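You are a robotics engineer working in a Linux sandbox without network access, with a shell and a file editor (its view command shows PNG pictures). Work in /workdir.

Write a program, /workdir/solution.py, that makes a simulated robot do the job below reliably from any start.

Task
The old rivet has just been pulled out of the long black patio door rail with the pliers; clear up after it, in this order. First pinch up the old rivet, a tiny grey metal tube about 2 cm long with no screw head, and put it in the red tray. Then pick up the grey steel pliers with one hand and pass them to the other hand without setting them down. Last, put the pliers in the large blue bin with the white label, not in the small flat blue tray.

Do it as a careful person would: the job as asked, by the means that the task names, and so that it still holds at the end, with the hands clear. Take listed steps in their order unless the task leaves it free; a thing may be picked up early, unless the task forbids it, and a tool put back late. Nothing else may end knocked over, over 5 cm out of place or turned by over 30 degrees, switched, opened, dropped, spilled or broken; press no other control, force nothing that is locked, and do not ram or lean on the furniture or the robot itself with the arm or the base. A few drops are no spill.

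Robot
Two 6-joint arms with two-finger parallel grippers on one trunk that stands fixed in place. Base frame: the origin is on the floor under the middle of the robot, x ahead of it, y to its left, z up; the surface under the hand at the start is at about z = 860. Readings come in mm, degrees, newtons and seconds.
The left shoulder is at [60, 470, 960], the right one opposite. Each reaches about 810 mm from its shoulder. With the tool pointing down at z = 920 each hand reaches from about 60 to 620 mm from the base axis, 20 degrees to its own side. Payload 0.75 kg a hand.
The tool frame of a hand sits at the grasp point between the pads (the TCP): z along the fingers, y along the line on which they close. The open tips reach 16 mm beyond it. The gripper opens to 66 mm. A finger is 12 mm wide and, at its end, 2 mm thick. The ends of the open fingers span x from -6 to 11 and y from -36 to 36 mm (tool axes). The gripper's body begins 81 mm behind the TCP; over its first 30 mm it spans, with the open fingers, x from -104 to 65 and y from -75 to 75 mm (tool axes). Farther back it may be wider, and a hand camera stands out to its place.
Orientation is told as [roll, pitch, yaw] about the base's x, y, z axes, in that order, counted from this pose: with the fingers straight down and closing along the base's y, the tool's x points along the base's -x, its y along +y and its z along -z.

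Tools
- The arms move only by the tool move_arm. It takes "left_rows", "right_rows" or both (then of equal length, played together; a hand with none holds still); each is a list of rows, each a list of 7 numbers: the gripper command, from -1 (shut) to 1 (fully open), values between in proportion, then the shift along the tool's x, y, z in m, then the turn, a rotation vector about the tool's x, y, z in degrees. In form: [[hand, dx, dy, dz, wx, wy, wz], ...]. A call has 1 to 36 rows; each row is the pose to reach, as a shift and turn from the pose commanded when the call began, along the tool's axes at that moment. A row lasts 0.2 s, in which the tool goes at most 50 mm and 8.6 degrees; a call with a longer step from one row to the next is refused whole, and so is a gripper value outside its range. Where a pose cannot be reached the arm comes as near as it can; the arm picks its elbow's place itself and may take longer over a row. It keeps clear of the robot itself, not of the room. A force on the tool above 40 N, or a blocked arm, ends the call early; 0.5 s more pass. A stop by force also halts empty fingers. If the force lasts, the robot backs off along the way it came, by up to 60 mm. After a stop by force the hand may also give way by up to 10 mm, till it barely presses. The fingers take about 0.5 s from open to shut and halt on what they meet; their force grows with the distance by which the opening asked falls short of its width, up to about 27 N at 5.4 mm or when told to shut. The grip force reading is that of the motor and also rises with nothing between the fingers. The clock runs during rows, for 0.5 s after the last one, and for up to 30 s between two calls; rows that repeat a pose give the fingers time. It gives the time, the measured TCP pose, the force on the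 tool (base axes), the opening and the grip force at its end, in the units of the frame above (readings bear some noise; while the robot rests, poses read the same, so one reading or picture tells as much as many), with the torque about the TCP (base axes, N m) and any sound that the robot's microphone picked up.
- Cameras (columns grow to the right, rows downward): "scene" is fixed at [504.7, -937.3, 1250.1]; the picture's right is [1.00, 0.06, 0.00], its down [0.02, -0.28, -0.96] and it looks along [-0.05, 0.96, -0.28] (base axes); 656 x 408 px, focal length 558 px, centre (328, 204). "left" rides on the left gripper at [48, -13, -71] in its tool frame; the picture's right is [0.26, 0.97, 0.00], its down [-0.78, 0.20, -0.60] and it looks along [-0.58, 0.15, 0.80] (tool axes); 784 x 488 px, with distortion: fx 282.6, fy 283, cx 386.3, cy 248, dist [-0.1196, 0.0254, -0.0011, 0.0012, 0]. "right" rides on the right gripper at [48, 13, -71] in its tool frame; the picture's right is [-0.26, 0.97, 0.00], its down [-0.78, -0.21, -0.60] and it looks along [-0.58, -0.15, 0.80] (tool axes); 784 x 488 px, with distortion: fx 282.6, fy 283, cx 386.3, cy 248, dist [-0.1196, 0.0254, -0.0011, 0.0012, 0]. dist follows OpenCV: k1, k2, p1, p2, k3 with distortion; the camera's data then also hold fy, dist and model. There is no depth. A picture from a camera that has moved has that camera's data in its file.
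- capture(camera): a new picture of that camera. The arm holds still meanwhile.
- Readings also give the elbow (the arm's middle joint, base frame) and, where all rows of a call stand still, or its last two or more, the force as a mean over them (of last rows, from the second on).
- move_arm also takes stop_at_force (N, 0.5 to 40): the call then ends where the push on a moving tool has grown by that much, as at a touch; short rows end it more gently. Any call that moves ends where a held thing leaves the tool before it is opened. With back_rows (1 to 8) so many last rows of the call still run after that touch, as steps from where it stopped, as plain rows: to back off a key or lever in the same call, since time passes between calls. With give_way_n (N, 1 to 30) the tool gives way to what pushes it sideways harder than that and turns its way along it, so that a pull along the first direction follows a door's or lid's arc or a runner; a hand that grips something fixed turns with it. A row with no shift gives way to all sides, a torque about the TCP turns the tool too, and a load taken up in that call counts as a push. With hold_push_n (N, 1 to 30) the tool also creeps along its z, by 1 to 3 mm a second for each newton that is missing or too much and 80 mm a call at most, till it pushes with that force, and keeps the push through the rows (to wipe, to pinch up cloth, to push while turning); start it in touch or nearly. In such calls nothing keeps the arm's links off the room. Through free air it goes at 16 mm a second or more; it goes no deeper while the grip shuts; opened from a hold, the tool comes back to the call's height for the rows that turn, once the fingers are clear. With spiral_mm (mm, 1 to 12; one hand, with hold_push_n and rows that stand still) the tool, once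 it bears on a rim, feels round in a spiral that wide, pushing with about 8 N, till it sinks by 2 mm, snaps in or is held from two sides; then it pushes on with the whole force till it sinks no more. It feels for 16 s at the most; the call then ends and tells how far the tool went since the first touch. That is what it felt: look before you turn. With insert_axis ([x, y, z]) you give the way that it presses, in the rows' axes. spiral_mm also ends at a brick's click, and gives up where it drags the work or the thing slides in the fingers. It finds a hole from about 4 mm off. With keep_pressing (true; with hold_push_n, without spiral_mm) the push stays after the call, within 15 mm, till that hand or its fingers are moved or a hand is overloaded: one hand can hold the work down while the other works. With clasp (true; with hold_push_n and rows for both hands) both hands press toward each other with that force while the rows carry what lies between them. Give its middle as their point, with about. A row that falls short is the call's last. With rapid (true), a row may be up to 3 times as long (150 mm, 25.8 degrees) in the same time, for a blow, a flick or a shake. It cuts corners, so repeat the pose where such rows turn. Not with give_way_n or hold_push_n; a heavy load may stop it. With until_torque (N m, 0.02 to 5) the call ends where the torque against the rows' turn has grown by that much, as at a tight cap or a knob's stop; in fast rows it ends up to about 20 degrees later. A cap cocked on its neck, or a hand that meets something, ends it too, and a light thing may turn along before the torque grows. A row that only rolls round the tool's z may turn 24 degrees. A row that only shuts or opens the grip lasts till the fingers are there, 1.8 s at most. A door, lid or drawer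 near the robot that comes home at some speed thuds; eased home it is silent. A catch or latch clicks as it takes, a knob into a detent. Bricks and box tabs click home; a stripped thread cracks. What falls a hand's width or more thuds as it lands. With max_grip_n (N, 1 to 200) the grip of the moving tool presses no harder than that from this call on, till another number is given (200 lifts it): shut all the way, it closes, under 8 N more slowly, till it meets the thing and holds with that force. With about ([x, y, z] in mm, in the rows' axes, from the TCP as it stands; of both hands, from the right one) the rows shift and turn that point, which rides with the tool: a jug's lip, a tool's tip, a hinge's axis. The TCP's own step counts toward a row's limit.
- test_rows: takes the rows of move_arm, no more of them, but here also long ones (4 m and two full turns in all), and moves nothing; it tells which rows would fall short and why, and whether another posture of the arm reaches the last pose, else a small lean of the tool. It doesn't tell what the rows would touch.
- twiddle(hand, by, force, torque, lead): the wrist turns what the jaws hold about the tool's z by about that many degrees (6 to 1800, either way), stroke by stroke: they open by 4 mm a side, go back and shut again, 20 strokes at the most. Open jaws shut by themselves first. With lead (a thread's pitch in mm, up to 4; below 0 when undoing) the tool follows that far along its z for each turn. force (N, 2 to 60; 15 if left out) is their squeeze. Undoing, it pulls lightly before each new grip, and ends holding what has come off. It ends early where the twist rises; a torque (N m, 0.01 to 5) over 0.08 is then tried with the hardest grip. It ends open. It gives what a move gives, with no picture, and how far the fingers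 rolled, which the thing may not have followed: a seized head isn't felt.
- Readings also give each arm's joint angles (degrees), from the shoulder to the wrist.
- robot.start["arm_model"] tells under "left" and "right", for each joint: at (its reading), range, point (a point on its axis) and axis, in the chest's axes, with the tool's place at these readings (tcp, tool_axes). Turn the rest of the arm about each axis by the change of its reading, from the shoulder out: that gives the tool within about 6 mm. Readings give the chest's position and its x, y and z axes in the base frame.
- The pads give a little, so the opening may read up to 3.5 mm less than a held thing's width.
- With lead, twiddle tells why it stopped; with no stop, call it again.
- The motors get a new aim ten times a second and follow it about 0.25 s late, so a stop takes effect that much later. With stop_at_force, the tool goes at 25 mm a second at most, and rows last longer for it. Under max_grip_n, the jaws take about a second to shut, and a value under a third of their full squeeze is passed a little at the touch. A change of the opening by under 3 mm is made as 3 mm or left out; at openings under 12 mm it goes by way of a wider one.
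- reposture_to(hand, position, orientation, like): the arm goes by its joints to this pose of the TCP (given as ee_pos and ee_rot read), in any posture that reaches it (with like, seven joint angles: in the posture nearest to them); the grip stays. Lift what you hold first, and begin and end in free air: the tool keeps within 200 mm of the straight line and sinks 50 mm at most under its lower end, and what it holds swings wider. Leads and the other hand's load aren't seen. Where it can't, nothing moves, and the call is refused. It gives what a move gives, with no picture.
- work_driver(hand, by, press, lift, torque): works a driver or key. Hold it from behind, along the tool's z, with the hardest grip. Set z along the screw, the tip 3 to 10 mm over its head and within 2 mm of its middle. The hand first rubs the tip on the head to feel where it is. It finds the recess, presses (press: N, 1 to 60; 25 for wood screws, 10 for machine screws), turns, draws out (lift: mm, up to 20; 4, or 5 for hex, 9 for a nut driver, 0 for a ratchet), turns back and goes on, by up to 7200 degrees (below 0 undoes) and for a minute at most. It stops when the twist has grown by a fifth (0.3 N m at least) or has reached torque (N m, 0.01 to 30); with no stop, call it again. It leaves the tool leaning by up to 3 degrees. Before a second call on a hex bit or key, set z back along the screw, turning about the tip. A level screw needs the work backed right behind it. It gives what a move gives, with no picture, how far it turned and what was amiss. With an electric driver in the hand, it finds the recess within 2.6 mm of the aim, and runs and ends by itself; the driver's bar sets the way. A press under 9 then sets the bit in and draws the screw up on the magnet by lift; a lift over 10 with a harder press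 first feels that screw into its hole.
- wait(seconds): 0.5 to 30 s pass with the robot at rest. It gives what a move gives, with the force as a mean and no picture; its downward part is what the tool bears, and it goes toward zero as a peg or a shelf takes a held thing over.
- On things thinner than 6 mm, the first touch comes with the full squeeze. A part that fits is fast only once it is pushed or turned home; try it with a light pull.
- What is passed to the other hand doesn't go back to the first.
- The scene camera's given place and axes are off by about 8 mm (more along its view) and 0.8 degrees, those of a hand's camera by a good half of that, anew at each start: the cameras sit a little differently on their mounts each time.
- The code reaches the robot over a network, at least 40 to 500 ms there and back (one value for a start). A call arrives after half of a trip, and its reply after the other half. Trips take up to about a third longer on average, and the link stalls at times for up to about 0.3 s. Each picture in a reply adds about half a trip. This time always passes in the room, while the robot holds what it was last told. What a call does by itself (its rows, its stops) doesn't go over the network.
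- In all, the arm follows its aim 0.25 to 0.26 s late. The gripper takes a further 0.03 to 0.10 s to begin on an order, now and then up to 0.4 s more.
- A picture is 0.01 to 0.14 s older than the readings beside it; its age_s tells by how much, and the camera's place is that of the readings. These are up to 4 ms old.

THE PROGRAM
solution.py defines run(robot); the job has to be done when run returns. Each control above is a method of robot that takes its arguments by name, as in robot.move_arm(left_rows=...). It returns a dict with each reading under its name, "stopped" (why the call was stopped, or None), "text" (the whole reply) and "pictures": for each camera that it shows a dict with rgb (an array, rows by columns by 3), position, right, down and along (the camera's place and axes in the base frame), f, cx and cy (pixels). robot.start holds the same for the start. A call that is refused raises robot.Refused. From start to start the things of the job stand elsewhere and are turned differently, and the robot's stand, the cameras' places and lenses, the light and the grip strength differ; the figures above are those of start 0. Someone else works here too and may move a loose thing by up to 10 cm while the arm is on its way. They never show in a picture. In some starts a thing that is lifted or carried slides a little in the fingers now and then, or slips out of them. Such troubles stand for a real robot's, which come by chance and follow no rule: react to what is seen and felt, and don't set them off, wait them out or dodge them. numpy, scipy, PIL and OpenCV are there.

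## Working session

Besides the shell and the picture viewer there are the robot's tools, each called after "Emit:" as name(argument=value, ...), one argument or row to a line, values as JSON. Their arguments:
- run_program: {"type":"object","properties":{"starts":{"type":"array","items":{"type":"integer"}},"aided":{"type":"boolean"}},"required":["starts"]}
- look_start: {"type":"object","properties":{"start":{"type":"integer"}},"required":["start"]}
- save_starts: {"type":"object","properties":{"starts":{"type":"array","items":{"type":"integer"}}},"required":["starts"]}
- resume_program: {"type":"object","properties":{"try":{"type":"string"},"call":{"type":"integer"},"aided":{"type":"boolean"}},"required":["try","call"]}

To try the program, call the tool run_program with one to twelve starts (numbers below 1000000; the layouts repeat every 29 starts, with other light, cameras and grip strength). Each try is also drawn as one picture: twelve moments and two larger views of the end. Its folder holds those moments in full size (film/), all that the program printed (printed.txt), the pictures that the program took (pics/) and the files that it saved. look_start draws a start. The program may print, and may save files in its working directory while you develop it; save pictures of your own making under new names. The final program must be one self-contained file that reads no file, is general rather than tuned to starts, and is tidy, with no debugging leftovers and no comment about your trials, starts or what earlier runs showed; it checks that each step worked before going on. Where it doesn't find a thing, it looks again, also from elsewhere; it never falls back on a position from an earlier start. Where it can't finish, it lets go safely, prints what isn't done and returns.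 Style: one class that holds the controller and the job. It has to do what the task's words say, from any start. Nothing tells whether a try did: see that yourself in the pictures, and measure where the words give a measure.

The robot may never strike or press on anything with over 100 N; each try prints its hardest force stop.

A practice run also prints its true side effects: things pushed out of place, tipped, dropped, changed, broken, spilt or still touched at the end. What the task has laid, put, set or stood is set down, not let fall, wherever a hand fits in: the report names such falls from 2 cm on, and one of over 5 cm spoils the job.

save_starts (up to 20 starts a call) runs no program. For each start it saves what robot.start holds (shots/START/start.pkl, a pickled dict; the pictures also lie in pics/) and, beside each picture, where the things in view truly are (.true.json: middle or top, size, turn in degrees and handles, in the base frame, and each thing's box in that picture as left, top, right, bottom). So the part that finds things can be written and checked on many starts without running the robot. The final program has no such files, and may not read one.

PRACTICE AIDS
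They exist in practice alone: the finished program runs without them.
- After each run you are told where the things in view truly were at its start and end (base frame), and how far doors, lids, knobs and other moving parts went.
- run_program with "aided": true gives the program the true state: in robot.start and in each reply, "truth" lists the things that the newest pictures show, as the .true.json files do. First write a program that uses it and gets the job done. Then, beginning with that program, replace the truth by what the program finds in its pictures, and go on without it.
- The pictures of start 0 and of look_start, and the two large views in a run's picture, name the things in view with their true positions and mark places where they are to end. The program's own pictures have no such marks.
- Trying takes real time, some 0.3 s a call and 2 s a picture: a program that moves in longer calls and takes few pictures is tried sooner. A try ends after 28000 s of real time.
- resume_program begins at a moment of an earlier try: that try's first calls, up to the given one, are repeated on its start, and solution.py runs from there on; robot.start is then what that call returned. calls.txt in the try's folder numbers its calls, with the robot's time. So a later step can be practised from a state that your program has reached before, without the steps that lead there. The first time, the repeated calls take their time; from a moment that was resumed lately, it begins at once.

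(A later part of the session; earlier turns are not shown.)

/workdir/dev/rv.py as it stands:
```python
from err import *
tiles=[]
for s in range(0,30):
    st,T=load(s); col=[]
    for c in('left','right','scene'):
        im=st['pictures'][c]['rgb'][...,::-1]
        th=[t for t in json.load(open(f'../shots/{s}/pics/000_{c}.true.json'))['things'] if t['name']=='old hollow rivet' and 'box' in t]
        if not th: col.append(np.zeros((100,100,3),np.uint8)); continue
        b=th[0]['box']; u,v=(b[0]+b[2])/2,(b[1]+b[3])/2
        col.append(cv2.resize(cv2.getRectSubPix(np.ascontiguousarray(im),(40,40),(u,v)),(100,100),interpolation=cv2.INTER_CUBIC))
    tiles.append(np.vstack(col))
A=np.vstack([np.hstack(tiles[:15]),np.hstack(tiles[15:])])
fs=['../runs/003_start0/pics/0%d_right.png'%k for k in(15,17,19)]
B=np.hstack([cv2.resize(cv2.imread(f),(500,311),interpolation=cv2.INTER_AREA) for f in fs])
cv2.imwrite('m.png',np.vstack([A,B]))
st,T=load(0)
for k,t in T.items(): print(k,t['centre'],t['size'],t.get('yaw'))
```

```bash
cd /workdir/src && ls *.sh; cat g.sh; ./g.sh 021_start8 0 200 | cut -c1-200 | head -150
```

```text
g.sh
lg.sh
awk -v a=$2 -v b=$3 '{n=substr($1,2)+0; if(n>=a&&n<=b)print}' /workdir/runs/$1/log.txt | grep -v "find_box\|<< level\|<< stowing\|pliers_grasp\|STOP${X:+\|$X}" | sed 's/  */ /g; s/hinge=0.00 //; s/pose=//g; s/\[ /[/g; s/(the readings.*//; s/stopped in row \([0-9]*\).*force on the tool.*/FORCE \1/; s/the commanded pose.*//' | awk '/ miss /{sub(/^\[[0-9]*\] miss/," m"); printf "%s",$0; next}{printf "\n%s",$0}' | cut -c1-${W:-210}; echo

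[0] pliers_by_colour None
[0] find_rivet <[423.2 120.5 860. ] [0. 0. -177.6]>
[0] pliers_by_colour {<[686.1 -206.5 862.2] [-0. -0.2 -165.1]> hinge=12.49 shown=1.00 fit=0.97 gain=8.20}
[0] find_rivet None
[0] >> persist 16
[0] >> locate_rivet
[1] move r t 8.10 [267.8, -355.0, 1127.0] [1.3, 0.0, -0.2] F [-0.7, -2.5, -2.8] w 66.00 66.00 g 0.00  m [-1.8 -1.9 6.9] q [29 -20 99 0 102 29]
[2] move l t 11.60 [396.3, 117.5, 1025.7] [-1.3, 0.5, -43.9] F [-13.2, 14.2, -9.1] w 66.00 66.00 g 0.10  m [-0.2 0.5 7.9] q [46 28 58 1 95 2]
[3] find_rivet <[419.8 120.7 860. ] [0. 0. 0.6]>
[3] << locate_rivet <[419.8 120.7 860. ] [0. 0. 0.6]>
[3] << rivet_grasp {tool=<[2.7 0. 16.4] [180. 0. 180.]> opening=22.00 widths=(1.5, 7.5) cost=0.05}
[3] << rivet_drop {tool=<[483.6 -83.6 888.2] [180. 39. 127.4]> cost=2.42}
[3] << rivet_grasp {tool=<[-2.3 -7.1 20.1] [-172. 35. -90.]> opening=38.00 widths=(16.0, 27.0) cost=10.77}
[3] << rivet_drop {tool=<[490. -88.9 881.4] [-180. 3. -138.4]> cost=0.03}
[3] >> pinch_rivet left <[419.8 120.7 860. ] [0. 0. 0.6]>
[3] << rivet_grasp {tool=<[2.7 0. 16.4] [180. 0. 180.]> opening=22.00 widths=(1.5, 7.5) cost=0.05}
[3] >> approach left <[422.5 120.7 876.4] [-180. 0. -179.4]> 22.00
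[4] move l t 17.20 [423.7, 120.3, 1008.9] [-0.5, 0.3, 0.8] F [-2.4, 3.8, -3.9] w 66.00 66.00 g 0.10  m [1.4 -0.5 2.5] q [44 31 55 1 94 44]
[5] << approach True
[6] move l t 21.30 [423.3, 119.5, 934.7] [-0.5, 0.5, 0.5] F [11.7, -11.8, 3.7] w 22.10 66.00 g 0.10  m [0.9 -1.4 3.3] q [44 32 68 1 81 44]
[7] move l t 23.20 [422.4, 120.9, 932.3] [0.0, 0.6, 0.6] F [-2.1, 2.9, -2.9] w 22.10 66.00 g 0.10  m [-0. 0.2 0.9] q [44 32 68 1 81 44]
[8] find_rivet <[420.2 120.8 860. ] [0. 0. 1.6]>
[9] move l t 26.00 [423.4, 119.6, 895.7] [-0.4, 0.6, 1.6] F [6.9, -6.4, 0.3] w 22.10 66.00 g 0.00  m [0.6 -1.4 1.3] q [44 34 72 1 75 45]
[10] find_rivet <[420.7 120.9 860. ] [0. 0. 2.]>
[11] move l t 28.50 [424.5, 119.6, 880.4] [-0.3, 0.7, 1.7] F [2.8, -3.6, 6.0] w 22.10 66.00 g 0.10  m [1.2 -1.4 2. ] q [44 35 73 1 72 45]
[12] move l t 29.60 [423.9, 120.4, 877.1] [-0.1, 0.8, 1.9] F [-1.8, 0.8, 7.7] w 22.10 66.00 g 0.30 
[13] move l t 30.70 [423.9, 120.4, 877.0] [-0.1, 0.8, 1.9] F [-3.8, 4.2, 7.6] w 22.10 66.00 g 0.00 
[14] move l t 31.90 [424.0, 120.3, 877.0] [-0.1, 0.8, 1.9] F [0.9, -1.9, 14.5] w 22.10 66.00 g 0.00 
[14] << touch None
[15] move l t 33.60 [423.5, 118.0, 876.9] [-0.5, 0.7, 1.9] F [-6.9, 4.1, 8.1] w 3.60 66.00 g 33.10 
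[15] << seize 3.60 True
[15] << pinch_rivet None
[15] >> bring left tray (130, 38)
[15] << rivet_drop {tool=<[484.1 -81.7 891.4] [180. 39. 127.6]> cost=2.42}
[15] >> skim left <[484.1 -81.7 929.4] [180. 39. 127.6]>
[16] move l t 36.40 [422.4, 119.5, 930.7] [-0.3, 0.9, 1.8] F [2.6, -1.2, -0.7] w 3.60 66.00 g 33.40  m [-1.2 1.6 -0.7] q [44 32 67 1 80 45]
[17] move l t 42.40 [484.6, -81.8, 927.1] [-0.5, -40.4, -52.0] F [13.9, -17.8, 3.4] w 3.60 66.00 g 33.10  m [0.9 -0.4 -2.1] q [52 49 46 1 44 0]
[17] << skim True
[17] << rivet_drop {tool=<[484.1 -81.7 891.4] [180. 39. 127.6]> cost=2.42}
[18] move l t 44.50 [483.8, -81.0, 925.2] [-0.4, -40.1, -52.0] F [3.6, -2.9, -1.1] w 3.60 66.00 g 33.00  m [0.1 0.4 -4. ] q [52 49 46 1 44 0]
[19] << rivet_drop {tool=<[483.5 -79.8 885.7] [180. 36. 127.6]> cost=2.36}
[20] move l t 47.80 [481.4, -79.8, 913.1] [-2.9, -37.6, -51.0] F [-4.9, 4.7, -0.8] w 3.60 66.00 g 33.20  m [-1.8 -0.4 1.6] q [52 52 44 3 47 -1]
[21] move l t 50.30 [483.7, -80.5, 886.5] [-2.7, -35.7, -50.6] F [12.0, -14.9, 2.0] w 3.60 66.00 g 33.00  m [0.2 -0.7 0.8] q [52 55 42 3 47 -1]
[21] << bring None
[22] move l t 52.50 [484.0, -80.7, 886.1] [-2.8, -36.0, -50.6] F [9.2, -11.0, 2.3] w 15.60 66.00 g 0.10 
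[22] >> locate_rivet
[23] move l t 55.30 [463.6, -55.2, 977.9] [-3.0, -36.7, -50.6] F [4.9, -7.7, -1.3] w 15.60 66.00 g 0.00  m [-0.5 -0.3 -6.8] q [52 41 50 3 52 -1]
[24] move l t 60.40 [265.8, 355.4, 1128.0] [-2.4, 0.2, 0.1] F [0.6, 1.3, 6.6] w 65.80 66.00 g 0.00  m [-3.7 2.7 7.9] q [28 -21 99 2 102 28]
[25] move r t 64.60 [429.3, -95.9, 1024.6] [0.8, -9.5, 41.7] F [-2.2, -2.7, -1.4] w 65.80 66.00 g 0.00  m [-0.9 1.6 6.9] q [45 29 58 0 85 3]
[26] foreign_area tray 145
[26] << locate_rivet <[491.4 -91.2 859.3] [0. 0. 82.2]>
[26] << persist True
[26] >> persist 3
[26] >> locate_box bin left
[27] move r t 70.00 [269.2, -353.4, 1122.2] [0.1, 1.6, 0.3] F [5.5, 3.2, 6.6] w 65.80 66.00 g 0.00  m [-0.7 -0.6 2.2] q [29 -20 99 0 103 29]
[28] move l t 73.90 [521.3, 215.1, 1041.1] [-2.0, -13.4, -25.4] F [-14.1, 9.3, -10.0] w 65.80 66.00 g 0.10  m [-1.4 0.4 -1. ] q [28 25 59 1 82 3]
[29] << locate_box None
[29] << persist True
[29] >> persist 30
[29] >> locate_pliers
[30] move l t 79.10 [269.7, 353.0, 1122.6] [-0.7, 0.8, -0.3] F [4.1, -3.0, 6.1] w 65.80 66.00 g 0.10  m [-0.1 0.5 2.6] q [28 -21 99 1 102 29]
[31] move r t 83.80 [633.1, -197.6, 989.3] [0.6, -30.0, 22.2] F [-16.9, -7.8, -5.1] w 65.80 66.00 g 0.10  m [-3.3 4.4 -1.5] q [25 39 50 -2 61 4]
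[32] pliers_by_colour {<[653.2 -204.5 862.2] [0.3 -0.5 -164.7]> hinge=10.88 shown=0.93 fit=0.94 gain=21.41}
[32] << locate_pliers {<[653.2 -204.5 862.2] [0.3 -0.5 -164.7]> hinge=10.88 shown=0.93 fit=0.94 gain=21.41}
[32] >> grasp_pliers {<[653.2 -204.5 862.2] [0.3 -0.5 -164.7]> hinge=10.88 shown=0.93 fit=0.94 gain=21.41}
[32] >> approach right <[635.8 -209.2 874.5] [179.6 -19.5 15.5]> 54.00
[33] move r t 94.70 [594.1, -217.6, 996.5] [2.4, 19.2, -163.5] F [-5.4, -3.1, -1.7] w 65.80 66.00 g 0.10 
[34] move r t 95.70 [593.9, -217.6, 996.3] [2.4, 19.2, -163.5] F [-5.9, -3.7, -2.6] w 65.80 66.00 g 0.10  m [0.4 2.6 -0.6] q [27 37 50 -6 75 -168]
[35] << approach True
[36] move r t 99.40 [610.8, -213.7, 947.4] [2.6, 19.0, -163.8] F [-6.9, -5.3, -0.9] w 65.80 66.00 g 0.00  m [-0.7 1.8 2.2] q [27 42 49 -7 70 -168]
[37] pliers_by_colour {<[651.3 -204.4 862.9] [0.6 -0.5 -164.1]> hinge=11.56 shown=0.55 fit=0.92 gain=22.67}
[38] move r t 102.50 [625.3, -210.0, 898.1] [3.3, 18.8, -162.9] F [-6.9, -2.5, 0.8] w 65.80 54.10 g 0.00  m [-0.9 1.2 0.2] q [27 48 48 -7 66 -168]
[39] pliers_by_colour {<[651.6 -205.2 862.7] [0.5 -0.6 -164.1]> hinge=12.09 shown=0.49 fit=0.86 gain=23.74}
[40] move r t 105.00 [632.3, -208.6, 876.0] [3.3, 18.4, -163.0] F [-22.0, -11.2, -1.0] w 65.80 54.10 g 0.00  m [-1.3 1.6 -1. ] q [26 51 46 -7 65 -168]
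[41] move r t 106.10 [633.9, -208.2, 875.7] [3.1, 18.9, -163.0] F [-17.1, -6.9, 0.4] w 65.80 54.10 g 0.00 
[42] move r t 107.30 [634.1, -208.1, 875.5] [3.1, 18.9, -162.9] F [8.3, 5.9, 11.0] w 65.80 53.80 g 0.00 
[42] << touch None
[43] move r t 109.00 [633.0, -205.5, 875.0] [2.6, 18.9, -162.9] F [4.9, 3.5, 7.5] w 65.80 27.80 g 32.80 
[43] << seize 27.80 True
[43] >> draw_nearer right <[651.6 -205.2 862.7] [0.5 -0.6 -164.1]>
[44] move r t 114.80 [528.5, -223.2, 875.9] [3.1, 19.5, -161.9] F [16.3, 6.0, 0.8] w 65.80 27.80 g 33.30  m [4.3 -0.2 -1. ] q [31 28 87 -9 47 -161]
[45] move r t 116.60 [526.8, -223.0, 876.1] [2.7, 19.2, -162.4] F [19.5, 7.5, -0.3] w 65.80 27.80 g 33.40  m [2.5 0. 1.1] q [31 28 88 -10 47 -161]
[46] move r t 119.20 [527.0, -223.4, 876.2] [3.1, 19.3, -162.1] F [2.9, 2.1, 0.8] w 65.80 41.60 g 0.00 
[46] << draw_nearer None
[46] << grasp_pliers None
[46] >> locate_pliers
[47] move r t 122.00 [506.7, -229.0, 975.6] [3.3, 18.1, -162.2] F [-0.8, -1.5, -5.3] w 65.80 41.60 g 0.00  m [-2.2 -0.6 -9. ] q [31 19 82 -8 62 -163]
[48] move r t 129.90 [528.0, -203.0, 1014.7] [-2.1, -14.0, 26.4] F [-18.1, -10.8, -6.5] w 65.80 65.80 g 0.10 
[49] move r t 130.90 [527.9, -203.2, 1015.1] [-2.3, -13.9, 26.7] F [-1.0, -0.4, 0.6] w 65.80 65.80 g 0.10  m [-1. -0.8 2.4] q [31 28 61 -3 78 4]
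[50] pliers_by_colour {<[547.3 -217.5 862.1] [0.1 -0.4 -164.6]> hinge=0.05 shown=1.00 fit=0.89 gain=19.15}
[50] << locate_pliers {<[547.3 -217.5 862.1] [0.1 -0.4 -164.6]> hinge=0.05 shown=1.00 fit=0.89 gain=19.15}
[50] >> grasp_pliers {<[547.3 -217.5 862.1] [0.1 -0.4 -164.6]> hinge=0.05 shown=1.00 fit=0.89 gain=19.15}
[50] >> approach right <[624.4 -217.5 876.4] [176.2 14.6 -172.9]> 24.00
[51] move r t 136.20 [590.7, -229.2, 1002.8] [2.8, -17.6, 7.3] F [1.2, 0.8, 1.2] w 65.80 65.80 g 0.10  m [-1.3 1.4 1. ] q [25 36 50 -3 77 18]
[52] << approach True
[53] move r t 140.40 [605.5, -225.7, 948.3] [1.7, -15.3, 7.6] F [-14.7, -8.1, -5.2] w 65.80 65.80 g 0.10  m [-0.4 -0.8 -0.5] q [25 42 48 -3 74 18]
[54] pliers_by_colour {<[545.5 -220.1 863.3] [-0.3 -0.2 -164.6]> hinge=0.05 shown=0.70 fit=0.97 gain=28.48}
[55] move r t 143.50 [616.1, -221.2, 901.4] [1.7, -14.0, 8.0] F [3.3, 1.9, 2.0] w 65.80 23.40 g 0.10  m [-0.6 1.4 0.5] q [25 48 47 -3 71 17]
[56] pliers_by_colour {<[545. -220.8 863.4] [-0.3 -0.4 -164.4]> hinge=0.14 shown=0.63 fit=0.95 gain=33.49}
[57] move r t 146.00 [620.8, -220.6, 877.9] [1.7, -13.7, 7.8] F [-22.7, -10.7, -0.6] w 65.80 23.40 g 0.00  m [-0.9 0.3 -1.6] q [25 50 46 -3 70 17]
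[58] move r t 147.20 [622.1, -220.2, 877.9] [1.8, -13.8, 7.6] F [-19.2, -8.3, 1.4] w 65.80 23.70 g 0.20 
[59] move r t 148.30 [622.6, -219.8, 877.7] [1.9, -14.0, 7.4] F [-13.8, -5.9, 4.6] w 65.80 23.40 g 0.00 
[59] << touch None
[60] move r t 150.10 [623.1, -221.5, 876.9] [1.7, -14.0, 7.4] F [-5.1, -2.7, 6.0] w 65.80 6.20 g 32.90 
[60] << seize 6.20 True
[60] << grasp_pliers None
[60] >> pass_pliers right
[60] << meeting <[499.3 -49.2 1109.5] [18.8 63.7 108.4]>
[61] move r t 155.00 [620.7, -222.7, 1000.3] [5.1, -25.2, 6.8] F [10.5, 5.8, -1.9] w 65.80 6.20 g 33.50  m [0.6 0.1 -15.6] q [25 36 50 -3 68 17]
[62] move r t 163.10 [470.2, -38.0, 1096.1] [105.4, -72.1, -5.7] F [1.3, 1.3, 3.7] w 65.80 6.20 g 33.50 
[63] move r t 166.00 [496.8, -46.9, 1108.7] [158.1, -66.9, -68.1] F [10.5, 6.5, -3.1] w 65.80 6.20 g 32.90  m [-2.6 2.4 -1. ] q [29 36 81 125 75 -118]
[64] move l t 172.80 [474.1, 103.5, 1088.9] [-20.8, -80.4, -68.5] F [-13.2, 4.5, -3.2] w 65.80 6.20 g 0.00  m [-2. -0.2 -2.7] q [22 21 88 89 66 -104]
[65] pliers_by_edges {<[480.8 -15.6 1047. ] [14.3 74. 102.2]> hinge=1.21 shown=1.00 fit=0.72 gain=14.97}
[65] pliers_by_edges {<[479.7 -7.3 1048.2] [13.4 67.4 99.9]> hinge=1.19 shown=1.00 fit=0.71 gain=14.74}
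[66] move l t 178.20 [489.6, 79.5, 1117.0] [-19.9, -66.7, -74.2] F [-10.2, 5.8, -4.1] w 65.80 6.20 g 0.10  m [-0.5 0.3 -2.5] q [25 28 64 68 71 -76]
[67] move l t 180.30 [487.8, 51.9, 1108.3] [-19.1, -67.1, -74.6] F [-6.4, 3.4, -1.9] w 65.80 6.20 g 0.00  m [0. 0.4 0. ] q [28 30 62 67 68 -75]
[68] pliers_by_edges {<[479.7 -21.5 1044.3] [10.3 74. 98.9]> hinge=1.06 shown=0.99 fit=0.76 gain=21.81}
[69] move l t 183.60 [484.1, 19.0, 1093.0] [-15.8, -73.8, -75.4] F [8.7, -5.4, 5.1] w 65.80 6.20 g 0.10  m [1.4 -0.7 2. ] q [31 31 68 77 60 -86]
[70] pliers_by_edges {<[480.1 -21. 1044.8] [14.6 76. 103.4]> hinge=1.75 shown=0.92 fit=0.74 gain=19.69}
[71] move l t 186.60 [482.1, 1.6, 1085.8] [-23.2, -75.7, -67.8] F [-4.7, 3.6, 0.4] w 65.80 6.20 g 0.20  m [-0.7 -0.9 0.8] q [32 33 67 80 58 -87]
[72] pliers_by_edges {<[480.2 -21. 1043.1] [16.5 78.2 104.9]> hinge=0.95 shown=0.91 fit=0.86 gain=30.73}
[73] move l t 189.50 [483.1, -20.8, 1076.3] [-25.3, -77.8, -66.5] F [-6.4, 4.3, -1.8] w 65.80 6.20 g 0.00  m [0.9 -0.3 -1.2] q [34 36 64 83 57 -89]
[74] move l t 191.40 [482.5, -20.7, 1074.4] [-24.5, -77.3, -67.3] F [-4.9, 4.4, 0.2] w 25.70 6.20 g 32.90 
[74] << seize 25.70 True
[75] move r t 193.20 [497.7, -48.7, 1110.5] [157.5, -66.1, -67.9] F [4.2, 3.0, -1.4] w 24.70 22.40 g 0.00 
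[75] << pass_pliers None
[75] >> stow_pliers left
[76] move r t 196.30 [492.6, -139.1, 1072.0] [158.7, -66.2, -68.6] F [0.3, 0.7, -0.6] w 24.70 22.40 g 0.10  m [-2. 1.1 3.8] q [19 33 94 120 88 -123]
[76] >> bring left bin (150, 110, 80)
[77] move r t 204.30 [267.7, -356.2, 1125.9] [-1.6, -0.9, -0.1] F [8.4, 6.3, 7.8] w 24.70 66.00 g 0.00 
[78] move r t 205.40 [267.8, -355.8, 1125.0] [-1.5, -0.9, -0.2] F [2.5, 3.4, 6.9] w 24.70 66.00 g 0.10  m [-1.9 -2.8 4.9] q [31 -20 99 -2 103 30]
[79] move l t 213.00 [556.4, 236.1, 1020.5] [6.4, -9.6, -40.7] F [-6.6, 2.6, -1.6] w 24.70 66.00 g 33.10  m [-2.1 -1.1 -12. ] q [27 32 50 -4 86 -13]
[81] move l t 216.70 [575.0, 229.4, 996.2] [7.6, -11.3, -40.8] F [-5.7, 2.0, 1.1] w 24.70 66.00 g 33.10  m [0.8 -0.4 4.1] q [27 36 50 -5 82 -13]
[83] move l t 220.10 [574.1, 228.0, 964.5] [6.8, -8.0, -40.2] F [2.0, -1.2, 0.4] w 24.70 66.00 g 32.90  m [-0.7 -0.4 1.8] q [27 39 50 -5 82 -13]
[85] move l t 223.60 [574.4, 228.3, 951.9] [6.4, -6.3, -39.9] F [-12.1, 5.9, -0.1] w 24.70 66.00 g 32.90  m [-0.7 -0.1 1.5] q [27 41 48 -5 83 -12]
[86] move l t 226.80 [577.0, 225.4, 881.6] [4.3, 1.2, -39.1] F [-14.3, 6.7, 0.6] w 24.70 66.00 g 32.90  m [-0.2 -2.1 -0.6] q [27 52 42 -5 87 -12]
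[86] << bring None
[87] move l t 228.30 [577.2, 225.6, 881.6] [4.4, 1.3, -39.1] F [-5.7, 2.4, -0.3] w 25.20 66.00 g 5.20 
[88] move l t 230.50 [577.9, 226.7, 882.0] [4.5, 1.2, -39.1] F [19.4, -9.5, 6.0] w 39.00 66.00 g 0.00 
[88] << stow_pliers None
[88] >> locate_pliers
[89] move l t 233.70 [573.3, 227.7, 982.2] [7.3, -9.9, -40.6] F [-10.8, 5.1, -9.4] w 39.30 66.00 g 0.00  m [-0.7 0.9 -9.6] q [27 36 50 -5 82 -12]
[90] move l t 236.00 [542.2, 211.0, 1004.6] [-0.1, -13.3, -26.2] F [1.4, -1.7, -4.5] w 66.00 66.00 g 0.00  m [0.8 -0.7 -3.4] q [28 29 59 0 78 2]
[91] pliers_by_colour {<[559.7 243.8 863.7] [-0.8 0. 139.3]> hinge=0.27 shown=1.00 fit=0.84 gain=19.76}
[91] pliers_by_edges {<[556.5 241.8 870.5] [-3.1 -1.8 140.2]> hinge=-0.24 shown=1.00 fit=0.95 gain=26.29}
[91] foreign_area bin 3898
[91] << locate_pliers {<[556.5 241.8 870.5] [-3.1 -1.8 140.2]> hinge=-0.24 shown=1.00 fit=0.95 gain=26.29}
[91] << persist True
[91] >> persist 4
```

```bash
cd /workdir/src && cat plan.py dbg.py; ls ../runs/021_start8 ../runs/021_start8/film
```

```text
from see import *
# Planning

WORK_AREA = shift(550, -50, BENCH_Z)
MAP_HALF, MAP_STEP = 500, 5.0
SURVEY_SPOTS = [(400, -40), (400, 110), (420, -220), (600, 110), (760, -200), (620, -80), (630, -260)]
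TRAVEL_HEIGHT = 110.0
# Pinches of the rivet, across it and end to end: yaws, opening, widths that tell a hold, cost.
RIVET_PINCHES = [([turn + skew for turn in (0, 180) for skew in (-24, -12, 0, 12, 24)], 22.0, (1.5, 7.5), 0),
                 ((90, 270), 38.0, (16.0, 27.0), 6)]
HANDLE_WIDTHS, BODY_WIDTHS = (3.0, 12.0), (20.0, 44.0)
EMPTY_WIDTH, SQUARE_HANDLE_WIDTH = 1.2, 7.3
# The opening that fingers across both halves read, and the place along the pliers that goes with it.
BODY_TAPER = ((23, 26, 31, 34, 39), (-21, -26, -34, -39, -55))
# Kinds of grasp: places along the pliers with the best first, sides (0: across both halves), largest roll, opening.
PLIERS_GRASPS = {'handle': ((-76, -84, -92, -100), (-1, 1), 16, 24.0), 'balance': ((-36,), (0,), 8, 58.0),
                 'head': ((-10, 10), (0,), 8, 54.0), 'slanted': ((-100, -80, -120, -135), (-1, 1), 32, 24.0)}
TAKE_AT, TAKE_DEPTH = -31.0, 9.0
FLIP = spin(x=180)
HOPELESS = 130


def hand_points(width):
    """Points along the edges of the fingers, the gripper's body and its cameras, in the tool's frame."""
    lines = [[(x0, y0, 16.5), (x1, y1, -30), (x2, y2, -52), (x2, y2, -81)] for x0, y0, x1, y1, x2, y2 in
             ((7.7, 2.2, 17, 22.5, 27, 28), (-2.2, 2.2, -19, 22.5, -27, 28), (7.7, 0, 17, 5, 27, 7), (-2.2, 0, -19, 5, -27, 7))]
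    finger = np.concatenate([np.vstack([line[0], along_edges(line, 12)[0]]) for line in lines])
    blocks = [((-30, 30), (-75, 75), -81), ((-30, 30), (-75, 75), -130), ((35, 63), (-28, 28), -74), ((-104, 65), (-32, 32), -92),
              ((-104, 65), (-32, 32), -130)]
    body = [along_edges([(x[i], y[j], z) for i, j in ((0, 0), (0, 1), (1, 1), (1, 0), (0, 0))], 16)[0] for x, y, z in blocks]
    body += [[(x[i], y[j], z) for i, j in product((0, 1), repeat=2)] for x, y, z in blocks]
    return np.concatenate([finger_points(finger, -1, width), finger_points(finger, 1, width), *body])


def pliers_points(hinge=0):
    flat = np.concatenate(pliers_polygons(hinge))
    return np.pad(flat, ((0, 0), (0, 1)), constant_values=-PLIERS_THICKNESS / 2)


def box_gap(box, size, points, within=False):
    """How far points stay from a box's walls and rim, from outside or from within."""
    local = carry(inv(box), points)
    over = np.abs(local[..., :2]) - size[:2] / 2 + 7.5
    side = norm(np.maximum(over, 0), axis=-1) + np.minimum(over.max(-1), 0) - 7.5
    side, above = -side - BOX_WALL if within else side, local[..., 2] - size[2]
    return np.where((side > 0) & (above > 0), np.hypot(side, above), np.maximum(side, above))


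def lack(value, wanted, scale):
    return (np.maximum(wanted - value, 0) / scale) ** 2


def leaning(yaw, pitch, roll):
    """A tool whose fingertips stand at the origin; at a yaw of 0 its camera is on the side of -x."""
    return spin(z=yaw) @ spin(y=pitch) @ spin(x=roll) @ DOWN @ TIP_TO_TOOL


def fingertips(width):
    return np.array([(x, side * (width / 2 + 2.2), TIP[2]) for x in (-2.2, 7.7) for side in (-1, 1)])


def on_ground(tools, width):
    """Tools raised so that the lowest corner of their fingertips is at z = 0."""
    return shift(z=-carry(tools, fingertips(width))[..., 2].min(-1)) @ tools


def grip_line(x, side, hinge):
    """The frame of a handle's middle line at x (side 0: of the line between the halves), in the frame of the pliers."""
    marks, offsets = [-134, -114, -94, -74, -54], [22.5, 23.0, 21.8, 19.2, 15.4]
    slope = (np.interp(x + 4, marks, offsets) - np.interp(x - 4, marks, offsets)) / 8
    return spin(z=-side * hinge / 2) @ shift(x, side * np.interp(x, marks, offsets)) @ spin(z=side * np.degrees(slope))


def body_holds(yaw, pitch):
    """Poses of the pliers in the frame of a tool whose fingers lie across both halves."""
    return inv(shift(TAKE_AT) @ leaning(yaw, pitch, 0) @ shift(z=TAKE_DEPTH))


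def diagonals():
    """The four ways in which the pliers fit on the bin's floor, in the bin's frame."""
    return spin(z=np.array([53.0, 127.0, 233.0, 307.0])) @ shift(-PLIERS_MIDDLE + 8, 0, BOX_WALL + PLIERS_THICKNESS / 2)




import pickle,time,traceback,warnings
warnings.filterwarnings('ignore',message='Gimbal')
np.set_printoptions(precision=1,suppress=True,linewidth=220)
LOG=open('log.txt','w'); VIEWS=[]; CALL=[0]
def log(*a): print(f'[{CALL[0]}]',*[f'{x:.2f}' if isinstance(x,float) else x for x in a],file=LOG,flush=True)
class Spy:
    def __init__(s,r): s.r=r; s.start=r.start; s.Refused=r.Refused; s.truth=None; s.keep(r.start)
    def keep(s,rep):
        if rep.get('truth'): s.truth={**(s.truth or {}),**{t['name']:t for t in rep['truth']}}
    def __getattr__(s,n):
        def f(**k):
            rep=getattr(s.r,n)(**k); CALL[0]+=1; s.keep(rep)
            if n!='capture':
                h='left' if 'left_rows' in k or k.get('hand')=='left' else 'right'
                log('   ',n[:4],h[0],'t',rep.get('time_s'),rep.get(h+'_ee_pos'),rep.get(h+'_ee_rot'),'F',rep.get(h+'_contact_force'),'w',rep.get('left_grip_width'),rep.get('right_grip_width'),'g',rep.get(h+'_grip_force'),rep.get('stopped') or '',[l for l in rep.get('text','').split('\n') if any(w in l for w in('reach','ound','thud','clear','short','leaves','left the'))] or '')
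                if rep.get('stopped'): log('STOP',rep['stopped'],'|',' '.join(l for l in rep['text'].split('\n') if not l.startswith(('left_','right_','chest','time'))))
            return rep
        return f
_vo=Job.view_of
def view_of(self,hand,picture):
    v=_vo(self,hand,picture); VIEWS.append(dict(call=CALL[0],hand=hand.name,picture={k:x for k,x in picture.items() if k!='rgb'},camera=v.camera,tool=v.tool,mount=hand.mount,tilt=hand.tilt,width=self.width(hand),held=self.load_parts(hand),truth=self.robot.truth)); pickle.dump(VIEWS,open('views.pkl','wb')); return v
Job.view_of=view_of
_fo=Job.follow
def follow(self,hand,path,*a,**k):
    r=_fo(self,hand,path,*a,**k); log('      miss',carry(read_pose(self.state,hand.name),TIP)-carry(forward(hand.chain,path[-1]),TIP),'q',np.round(path[-1]).astype(int)); return r
Job.follow=follow
def brief(r):
    if r is None: return 'None'
    if isinstance(r,list): return '['+', '.join(map(brief,r))+']'
    if isinstance(r,np.ndarray) and r.shape==(4,4): return f'<{place_of(r)} {Rotation.from_matrix(r[:3,:3]).as_euler("xyz",degrees=True)}>'
    if isinstance(r,Rec): return r.name if hasattr(r,'chain') else 'view' if hasattr(r,'lens') else '{'+' '.join(f'{k}={brief(v)}' for k,v in vars(r).items())+'}'
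    if isinstance(r,float): return f'{r:.2f}'
    if isinstance(r,np.ndarray) and r.size>12: return 'array'
    return str(r)
def traced(name):
    f=globals()[name]
    def g(*a,**k):
        r=f(*a,**k); log('  ',name,*[x for x in a if isinstance(x,str)],brief(r)); return r
    globals()[name]=g
for n in('find_box','pliers_by_colour','pliers_by_edges','find_rivet','foreign_area'): traced(n)
def tracem(name):
    f=getattr(Job,name)
    def g(self,*a,**k):
        if name[:5] not in('rivet','plier','stowi','meeti','level','touch','seize','next_','takin'): log('>>',name,*[brief(x) for x in a if not callable(x)])
        r=f(self,*a,**k); log('<<',name,*([self.width(a[0])] if name in('seize','stowing') else []),*([brief(x) for x in r] if isinstance(r,tuple) else [brief(r)]),*([turn_of(pose(a[0].tilt))] if name=='level' else [])); return r
    setattr(Job,name,g)
for n in('rivet_grasp','rivet_drop','pliers_grasp','stowing','meeting','level','pinch_rivet','approach','skim','bring','seize','put_down','locate_box','locate_rivet','locate_pliers','grasp_pliers','draw_nearer','pass_pliers','stow_pliers','touch','persist','withdraw'):
    if hasattr(Job,n): tracem(n)
_print=print
def print(*a,**k):
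    if 'file' not in k: log('PRINT',*a)
    _print(*a,**k)
def run(robot):
    j=Job(Spy(robot))
    try: j.run()
    finally: log('mounts',j.left.mount_fit,place_of(j.left.mount),j.right.mount_fit,place_of(j.right.mount),'t',j.state['time_s'])
../runs/021_start8:
calls.txt
film
film.png
log.txt
pics
printed.txt
solution.py
views.pkl

../runs/021_start8/film:
00_0s.png
01_17s.png
02_34s.png
03_48s.png
04_70s.png
05_95s.png
06_115s.png
07_130s.png
08_163s.png
09_184s.png
10_227s.png
11_243s.png
```

View /workdir/runs/021_start8/film.png

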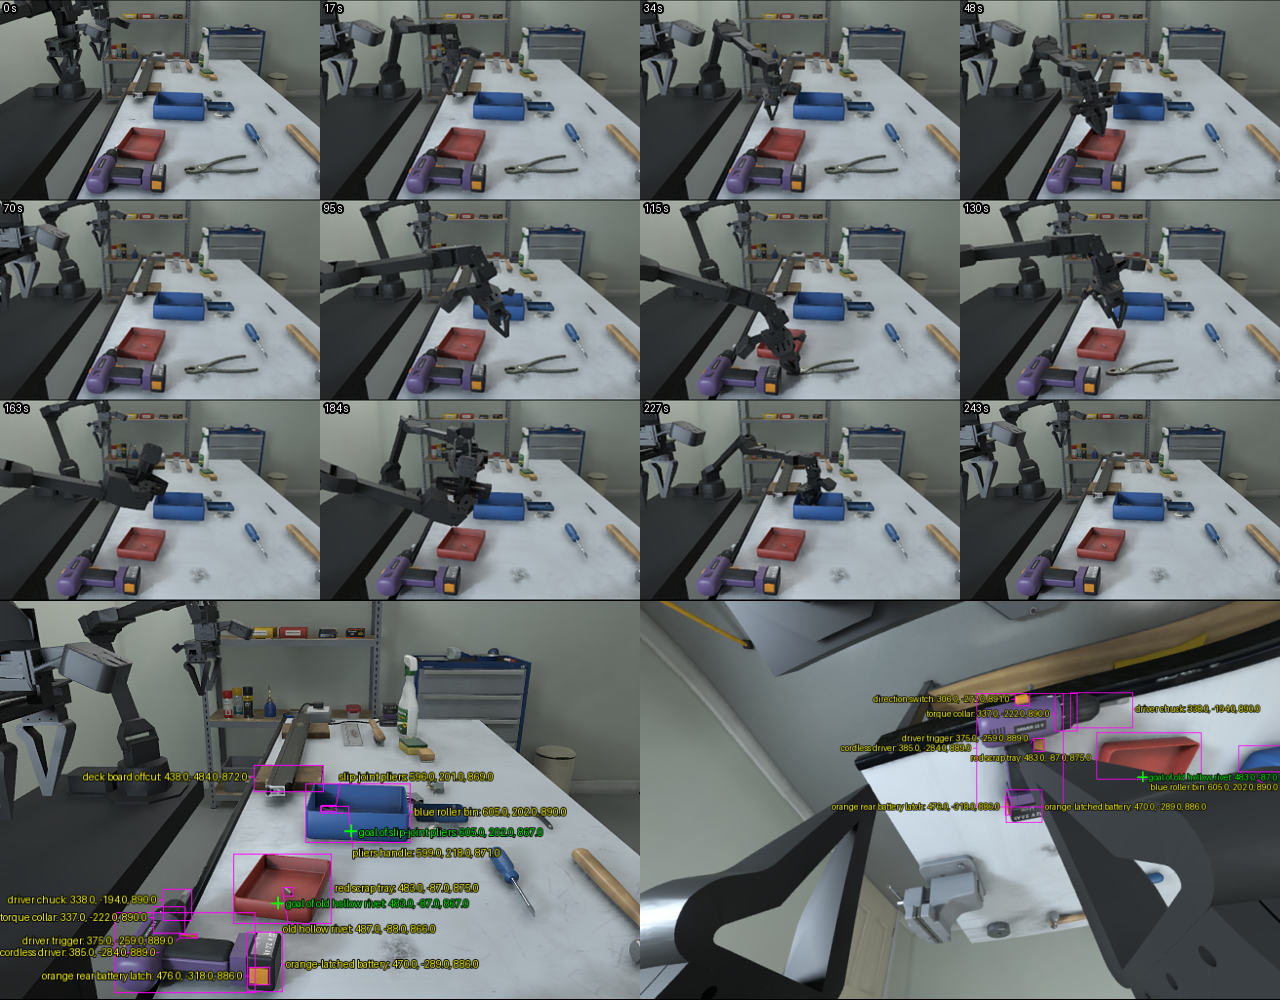

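```bash
cd /workdir/src && ls ../runs/021_start8/pics | grep png | tr '\n' ' '; cat t29.py; cat geo.py
```

```text
000_left.png 000_right.png 000_scene.png 004_left.png 007_left.png 011_left.png 013_left.png 025_left.png 035_right.png 039_left.png 043_right.png 047_right.png 049_right.png 052_right.png 067_right.png 069_right.png 072_right.png 074_right.png 086_left.png 089_left.png 092_left.png 094_left.png 104_left.png 106_left.png 108_left.png 116_left.png from rv import *
ims=[]
for spec in sys.argv[1:]:
    run,calls=spec.split(':'); calls=[int(c) for c in calls.split(',')]
    for v in views(run):
        if v['call'] in calls: ims.append(label(v['picture']['rgb'][...,::-1].copy(),f"{run[9:]} {v['call']}"))
montage(ims,3,0.8)
"""Clear the bench: old rivet into the red tray, pliers from hand to hand and into the blue bin.

Lengths are in mm and angles in degrees. A pose is a 4 x 4 matrix, in the base frame unless said otherwise.
"""
from contextlib import suppress
from functools import partial
from itertools import product
from types import SimpleNamespace as Rec

import cv2
import numpy as np
from numpy.linalg import inv, norm
from scipy.ndimage import binary_fill_holes, map_coordinates
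from scipy.optimize import least_squares
from scipy.signal import correlate
from scipy.spatial.transform import Rotation

BENCH_Z = 860.0
FULL_OPENING = 66.0
TIP = np.array([2.7, 0.0, 16.4])
JOINTS = [0, 1, 3, 4, 5, 6]
WRIST_REACH = 586.0
UP = np.array([0.0, 0.0, 1.0])


# Geometry

def unit(v):
    v = np.asarray(v, float)
    return v / np.maximum(norm(v, axis=-1, keepdims=True), 1e-9)


def pose(axes=np.eye(3), place=(0, 0, 0)):
    axes, place = np.asarray(axes, float), np.asarray(place, float)
    out = np.zeros(np.broadcast_shapes(axes.shape[:-2], place.shape[:-1]) + (4, 4))
    out[..., :3, :3], out[..., :3, 3], out[..., 3, 3] = axes, place, 1
    return out


def vector(x, y, z):
    return np.stack(np.broadcast_arrays(x, y, z), -1).astype(float)


def shift(x=0, y=0, z=0):
    return pose(place=vector(x, y, z))


def spin(x=0, y=0, z=0):
    return pose(Rotation.from_rotvec(vector(x, y, z), degrees=True).as_matrix())


def nudge(six):
    return shift(*six[:3]) @ spin(*six[3:6])


def place_of(frame):
    return frame[..., :3, 3]


def turn_of(frame):
    return Rotation.from_matrix(frame[..., :3, :3]).as_rotvec(degrees=True)


def yaw_of(frame):
    return np.degrees(np.arctan2(frame[..., 1, 0], frame[..., 0, 0]))


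def carry(frame, points):
    return points @ np.swapaxes(frame[..., :3, :3], -1, -2) + (place_of(frame) if frame.ndim == 2 else place_of(frame)[:, None])


def levelled(frame, z=BENCH_Z):
    return shift(frame[0, 3], frame[1, 3], z) @ spin(z=yaw_of(frame))


def grid(**ranges):
    """All combinations of the given values, one flat array per name."""
    columns = np.array(list(product(*ranges.values())), float).T
    return Rec(**dict(zip(ranges, columns)))


DOWN = spin(y=180)
TIP_TO_TOOL = shift(*-TIP)


def read_pose(reply, hand):
    axes = Rotation.from_euler('xyz', reply[hand + '_ee_rot'], degrees=True).as_matrix()
    return pose(axes, reply[hand + '_ee_pos']) @ DOWN


# Arm kinematics

def chain_of(start, hand):
    model = start['arm_model'][hand]
    chest = pose(np.array(start['chest axes']).T, start['chest position'])
    points = carry(chest, np.array(model['point'])[JOINTS])
    upper, fore = points[2] - points[1], points[4] - points[2]
    side = np.sign(model['axis'][0][2])
    return Rec(shoulder=points[1], upper=norm(upper), fore=norm(fore), reach=WRIST_REACH,
               hand=norm(carry(chest, np.array(model['tcp'])) - points[4]),
               crook=model['at'][JOINTS[2]] - np.degrees(np.arccos(unit(upper) @ unit(fore))),
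               sign=np.array([side, 1, 1, side, 1, side]), limits=np.array(model['range'], float)[JOINTS])


def euler(order, *angles):
    return Rotation.from_euler(order, np.stack(angles, -1), degrees=True).as_matrix()


def forward(chain, joints):
    q = np.moveaxis(joints * chain.sign, -1, 0)
    upper, fore = euler('ZY', q[0], q[1] + chain.crook), euler('ZY', q[0], q[1] + q[2])
    tool = fore @ euler('ZYZ', *q[3:])
    return pose(tool, chain.shoulder + chain.upper * upper[..., 2] + chain.fore * fore[..., 2] + chain.hand * tool[..., 2])


def inverse(chain, tool):
    """Joint angles for tool poses, and the room that is left to the arm's limits (below 0: out of reach)."""
    wrist = place_of(tool) - chain.hand * tool[..., :3, 2] - chain.shoulder
    span, a, b = norm(wrist, axis=-1), chain.upper, chain.fore
    bend = np.arccos(np.clip((span ** 2 - a * a - b * b) / (2 * a * b), -1, 1))
    lean = np.arctan2(norm(wrist[..., :2], axis=-1), wrist[..., 2]) - np.arctan2(b * np.sin(bend), a + b * np.cos(bend))
    swing = np.arctan2(wrist[..., 1], wrist[..., 0])
    m = np.swapaxes(euler('ZY', np.degrees(swing), np.degrees(lean + bend)), -1, -2) @ tool[..., :3, :3]
    q = np.stack([swing, lean, bend, np.arctan2(m[..., 1, 2], m[..., 0, 2]), np.arccos(np.clip(m[..., 2, 2], -1, 1)),
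                  np.arctan2(m[..., 2, 1], -m[..., 2, 0])], -1)
    q = (np.degrees(q) + [0, -chain.crook, chain.crook, 0, 0, 0]) * chain.sign
    slack = np.minimum(q - chain.limits[:, 0], chain.limits[:, 1] - q)[..., [0, 1, 3, 4, 5]].min(-1)
    return q, np.minimum(chain.reach - span, 2 * np.minimum(slack - 3, q[..., 4] - 8))


def within_reach(chain, tool):
    """The same fingertip places, with the tool leant toward the shoulder as far as the arm's length demands.

    A stretched arm reads its friction as a large force, so its whole length is used near the bench only.
    """
    tip = tool[..., :3, :3] @ TIP + place_of(tool)
    reach = chain.reach - np.clip((tip[..., 2] - BENCH_Z - 15) / 5, 0, 14)
    back, home = place_of(tool) - chain.hand * tool[..., :3, 2] - tip, chain.shoulder - tip
    a, b = norm(back, axis=-1), norm(home, axis=-1)
    angle = np.arccos(np.clip((unit(back) * unit(home)).sum(-1), -1, 1))
    allowed = np.arccos(np.clip((a * a + b * b - reach ** 2) / (2 * a * b), -1, 1))
    turn = unit(np.cross(back, home)) * np.degrees(np.maximum(angle - allowed, 0))[..., None]
    return pose(place=tip) @ spin(*turn.T) @ pose(place=-tip) @ tool


def turned(axes, frame):
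    """A frame turned where it stands."""
    return pose(axes @ frame[..., :3, :3], place_of(frame))


def apart(a, b):
    """The level distance between two frames."""
    return norm((place_of(a) - place_of(b))[..., :2], axis=-1)


def tilt_of(frame):
    return np.degrees(np.arccos(np.clip(frame[..., 2, 2], -1, 1)))
```

```bash
cd /workdir/src && cat see.py | sed -n 1,200p
```

```text
from geo import *
# Shapes. A finger's y counts outward from half the opening.

FINGER_EDGES = [((7.7, 0.1, 16.6), (-2.15, 0.0, 16.4), np.linspace(0.2, 0.8, 5)),
                ((-2.15, 0.0, 16.4), (-26.44, 6.73, -50.0), np.linspace(0.03, 0.9, 20)),
                ((16.91, 22.33, -30.0), (7.72, 2.18, 16.0), np.linspace(0.15, 0.96, 16))]
FINGER_PARTS = [np.array([(7.7, 0, 16.5), (-2.2, 0, 16.5), (7.7, 2.2, 16.5), (-2.2, 2.2, 16.5), (17, 22.5, -30),
                          (-19, 22.5, -30), (18, 5.5, -38), (-26.6, 6.8, -52), (-26.6, 27, -52), (19, 26, -40)]),
                np.array([(x, y, z) for y in (6.5, 28) for x, z in
                          ((18, -37), (23, -42.5), (26, -46.5), (27, -51), (25.5, -55), (20, -66), (-26, -66), (-26.6, -52))])]
BOXES = {'tray': np.array([150.0, 120.0, 30.0]), 'bin': np.array([170.0, 200.0, 60.0])}
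BOX_WALL = 3.0
RIVET_SIZE = np.array([23.0, 5.0])

# One half of the shut pliers, counter-clockwise, with the bolt at the origin and x toward the jaws.
PLIERS_EDGES = [[(41.5, 0.5), (41.8, 3)],
                [(41.5, 3.2), (36.2, 7), (29.5, 10.2), (22, 12.6), (13, 13.9), (-5, 13.9)],
                [(-33.2, -5), (-54, -12.4), (-74.1, -16.4), (-94, -19.1), (-114, -20.4), (-133.9, -20), (-152.9, -18.3)],
                [(-157.2, -20.7), (-157.2, -22.3)],
                [(-152.8, -22.3), (-133.9, -25.1), (-114, -25.6), (-94.1, -24.5), (-74.1, -22), (-54.1, -18.4),
                 (-31.9, -12.7), (-20, -12.9), (-8, -13.5)],
                [(16.3, 3.9), (22, 5.9), (27, 4.2)],
                [(31, 0.3), (40.5, 0.3)]]
PLIERS_THICKNESS = 8.0
PLIERS_BLOCKS = [np.array(list(product(x, (-y, y), (-9, 9)))) for x, y in (((20, 44), 11), ((-30, 25), 16), ((-160, -30), 24))]
PLIERS_MIDDLE = -58.0
PLIERS_BALANCE = -42.0


def finger_points(points, side, width):
    return (points + [0, width / 2, 0]) * [1, side, 1]


def along_edges(corners, gap):
    """Points spread along a polyline, and its direction at each."""
    points, ways = [], []
    for a, b in zip(corners, corners[1:]):
        a, b = np.array(a, float), np.array(b, float)
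        count = max(int(norm(b - a) / gap), 3)
        points.append(a + (np.arange(count)[:, None] + 0.5) / count * (b - a))
        ways.append(np.tile(unit(b - a), (count, 1)))
    return np.concatenate(points), np.concatenate(ways)


def box_corners(size, radius=7.5):
    angles = np.radians([quarter + part for quarter in (0, 90, 180, 270) for part in (0, 45, 90)])
    signs = np.repeat([(1, 1), (-1, 1), (-1, -1), (1, -1)], 3, 0)
    ring = signs * (size[:2] / 2 - radius) + radius * np.column_stack([np.cos(angles), np.sin(angles)])
    return np.array([(x, y, z) for z in (2.0, size[2]) for x, y in ring])


def box_outline(size, _, camera):
    """The silhouette of a box seen from a camera pose given in the box's frame."""
    corners = box_corners(size)
    seen = carry(inv(camera), corners)
    hull = cv2.convexHull((seen[:, :2] / np.maximum(seen[:, 2:], 5)).astype(np.float32), returnPoints=False).ravel()
    points, ways = along_edges(corners[np.r_[hull, hull[0]]], 3.0)
    return points, ways, points - [0, 0, size[2] / 2], np.zeros_like(points)


def pliers_outline(hinge, camera, face=False):
    """The silhouette of the pliers, or the rim of their near face, and how its points move as the hinge opens by a degree."""
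    points, ways = (np.concatenate(part) for part in zip(*(along_edges(edge, 2.5) for edge in PLIERS_EDGES)))
    lapped = (points[:, 0] > -31) & (points[:, 0] < 11)
    points, ways = (carry(spin(z=hinge / 2), np.pad(part, ((0, 0), (0, 1)))) for part in (points, ways))
    out, opening = np.cross(ways, UP), np.cross(UP, points) * np.radians(0.5)
    halves = []
    for flip in (np.ones(3), np.array([1, -1, -1])):
        eye = place_of(camera) * flip
        lower = ((((eye - points) * out).sum(1) > 0) & (not face)) == (eye[2] > 0)
        height = np.where(lower, np.where(lapped, 0, -0.5), 0.5) * PLIERS_THICKNESS
        halves.append(np.array([points + height[:, None] * UP, ways, out, opening]) * flip)
    return np.concatenate(halves, 1)


def pliers_polygons(hinge):
    half = np.concatenate(PLIERS_EDGES[:5] + [[(11, -12), (11, 0)]] + PLIERS_EDGES[5:])
    half = carry(spin(z=hinge / 2), np.pad(half, ((0, 0), (0, 1))))[:, :2]
    return [half, half * [1, -1]]


def rectangle(size):
    return [np.array([(1, 1), (-1, 1), (-1, -1), (1, -1)]) * np.asarray(size[:2]) / 2]


# Pictures

def lens_of(picture):
    return Rec(focal=np.array([picture['f'], picture.get('fy', picture['f'])]), centre=np.array([picture['cx'], picture['cy']]),
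               dist=np.array(picture.get('dist', np.zeros(5)), float), shape=picture['rgb'].shape[:2])


def camera_of(picture):
    u, _, v = np.linalg.svd(np.column_stack([picture['right'], picture['down'], picture['along']]))
    return pose(u @ v, picture['position'])


def to_pixels(lens, points):
    x, y = (np.clip(points[..., k] / np.maximum(points[..., 2], 1e-3), -4, 4) for k in (0, 1))
    k1, k2, p1, p2, k3 = lens.dist
    r = x * x + y * y
    gain = 1 + r * (k1 + r * (k2 + r * k3))
    bent = np.stack([x * gain + 2 * p1 * x * y + p2 * (r + 2 * x * x), y * gain + p1 * (r + 2 * y * y) + 2 * p2 * x * y], -1)
    return bent * lens.focal + lens.centre


def disc(radius):
    return cv2.getStructuringElement(cv2.MORPH_ELLIPSE, (2 * radius + 1,) * 2)


def sample(image, pixels):
    return map_coordinates(image, [pixels[..., 1], pixels[..., 0]], order=1, mode='nearest')


def project(view, points):
    """The pixels of points, and whether the picture shows them clear of the fingers."""
    seen = carry(inv(view.camera), points)
    pixels = to_pixels(view.lens, seen)
    inside = ((pixels > 3) & (pixels < np.array(view.lens.shape[::-1]) - 4)).all(-1)
    ahead = seen[..., 2] > np.maximum(15, 0.4 * norm(seen[..., :2], axis=-1))
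    return pixels, inside & ahead & (sample(view.hidden, pixels) < 0.5)


def pixel_size(view, frame):
    return norm(place_of(frame) - place_of(view.camera)) / view.lens.focal[0]


def cover(lens, camera, parts):
    """The pixels that convex parts take up in a camera's picture."""
    mask = np.zeros(lens.shape, np.uint8)
    for part in parts:
        seen = carry(inv(camera), part)
        seen = seen[seen[:, 2] > 2]
        hull = cv2.convexHull((seen[:, :2] / seen[:, 2:]).astype(np.float32))[:, 0]
        border = np.concatenate([np.linspace(a, b, 60) for a, b in zip(hull, np.roll(hull, -1, 0))])
        pixels = to_pixels(lens, np.pad(border, ((0, 0), (0, 1)), constant_values=1))
        cv2.fillPoly(mask, [np.round(np.clip(pixels, -3000, 3000)).astype(np.int32)], 1)
    return mask.astype(np.float32)


def make_view(picture, tool, mount, width, held=()):
    """A picture with its maps: log brightness, and how much each pixel looks like the tray, the bin, steel or clutter.

    The steel has an olive tint; on the tray and the bin it is what lacks their colour. The solid maps have such gaps filled.
    """
    lens = lens_of(picture)
    rgb = cv2.GaussianBlur(picture['rgb'].astype(np.float32), (0, 0), 0.9) + 4
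    fingers = [finger_points(part, side, width) for side, part in product((-1, 1), FINGER_PARTS)]
    hidden, grey = cv2.dilate(cover(lens, mount, [*fingers, *held]), disc(4)), rgb.mean(2)
    plain = (hidden < 0.5) & (np.ptp(rgb, axis=2) < 0.25 * grey)
    white = np.median(rgb[plain & (grey >= np.median(grey[plain]))], 0) if plain.any() else np.full(3, 128, np.float32)
    rgb *= white.mean() / white
    red, green, blue = cv2.split(rgb)
    olive = np.log(green) - 0.35 * np.log(red) - 0.65 * np.log(blue)
    lit = np.clip((rgb.max(2) - 25) / 20, 0, 1)
    redness = (red - green) / (red + green) - 2 * np.maximum(np.abs(green - blue) / (green + blue) - 0.15, 0)
    blueness = (blue - red) / (blue + red) - 2 * np.maximum((red - green) / (red + green), 0)
    view = Rec(lens=lens, tool=tool, camera=tool @ mount, hidden=hidden, light=np.log(grey),
               tray=np.clip((redness - 0.09) / 0.18, 0, 1) * lit, bin=np.clip((blueness - 0.1) / 0.14, 0, 1) * lit,
               steel=np.clip(olive / 0.09, -0.3, 1.3) * lit, solid={})
    for kind in BOXES:
        colour = getattr(view, kind)
        area = binary_fill_holes(cv2.morphologyEx((colour > 0.25).astype(np.uint8), cv2.MORPH_CLOSE, disc(7)))
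        area = cv2.erode(area.astype(np.uint8), disc(2)) > 0
        view.steel, view.solid[kind] = np.where(area, 1 - colour, view.steel), np.where(area, 1, colour)
    odd = (grey < 0.35 * white.mean()) | (np.ptp(rgb, axis=2) > 0.4 * grey)
    view.things = np.maximum.reduce([odd, *view.solid.values()]).astype(np.float32)
    view.clutter = (odd & (view.tray < 0.3) & (view.bin < 0.3)).astype(np.float32)
    return view


def peer_into(view, box, kind):
    """A view cut down to what shows through the opening of a box."""
    rim = box_corners(BOXES[kind] - [2 * BOX_WALL, 2 * BOX_WALL, 0])[12:]
    return Rec(**{**vars(view), 'hidden': np.maximum(view.hidden, 1 - cover(view.lens, view.camera, [carry(box, rim)]))})


def strongest_edges(image, pixels, normals, reach, rising=0.0):
    """Along each normal, the place where the image falls most steeply, and by how much. A rise counts by the given share."""
    steps = np.linspace(-reach, reach, 41)
    spots = pixels[:, None] + steps[:, None] * normals[:, None]
    drop = sample(image, spots - normals[:, None]) - sample(image, spots + normals[:, None])
    drop = np.maximum(drop, -rising * drop)
    best = (drop * (1 - 0.4 * (steps / reach) ** 2 * (reach > 3))).argmax(1)
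    rows = np.arange(len(best))
    return spots[rows, best], drop[rows, best] * (best > 0) * (best < len(steps) - 1)


def calibrate_mount(picture, mount, width):
    """The camera's true pose on the gripper, from the edges of the fingers, and the share of them that fit."""
    lens, points, ahead, sides = lens_of(picture), [], [], []
    for side, (a, b, parts) in product((-1, 1), FINGER_EDGES):
        for store, offset in ((points, 0), (ahead, 0.01)):
            store.append(finger_points(a + (parts[:, None] + offset) * np.subtract(b, a), side, width))
        sides += [side] * len(parts)
    points, ahead, sides = np.concatenate(points), np.concatenate(ahead), np.array(sides)

    def outline(camera):
        pixels = to_pixels(lens, carry(inv(camera), points))
        way = unit(to_pixels(lens, carry(inv(camera), ahead)) - pixels)
```

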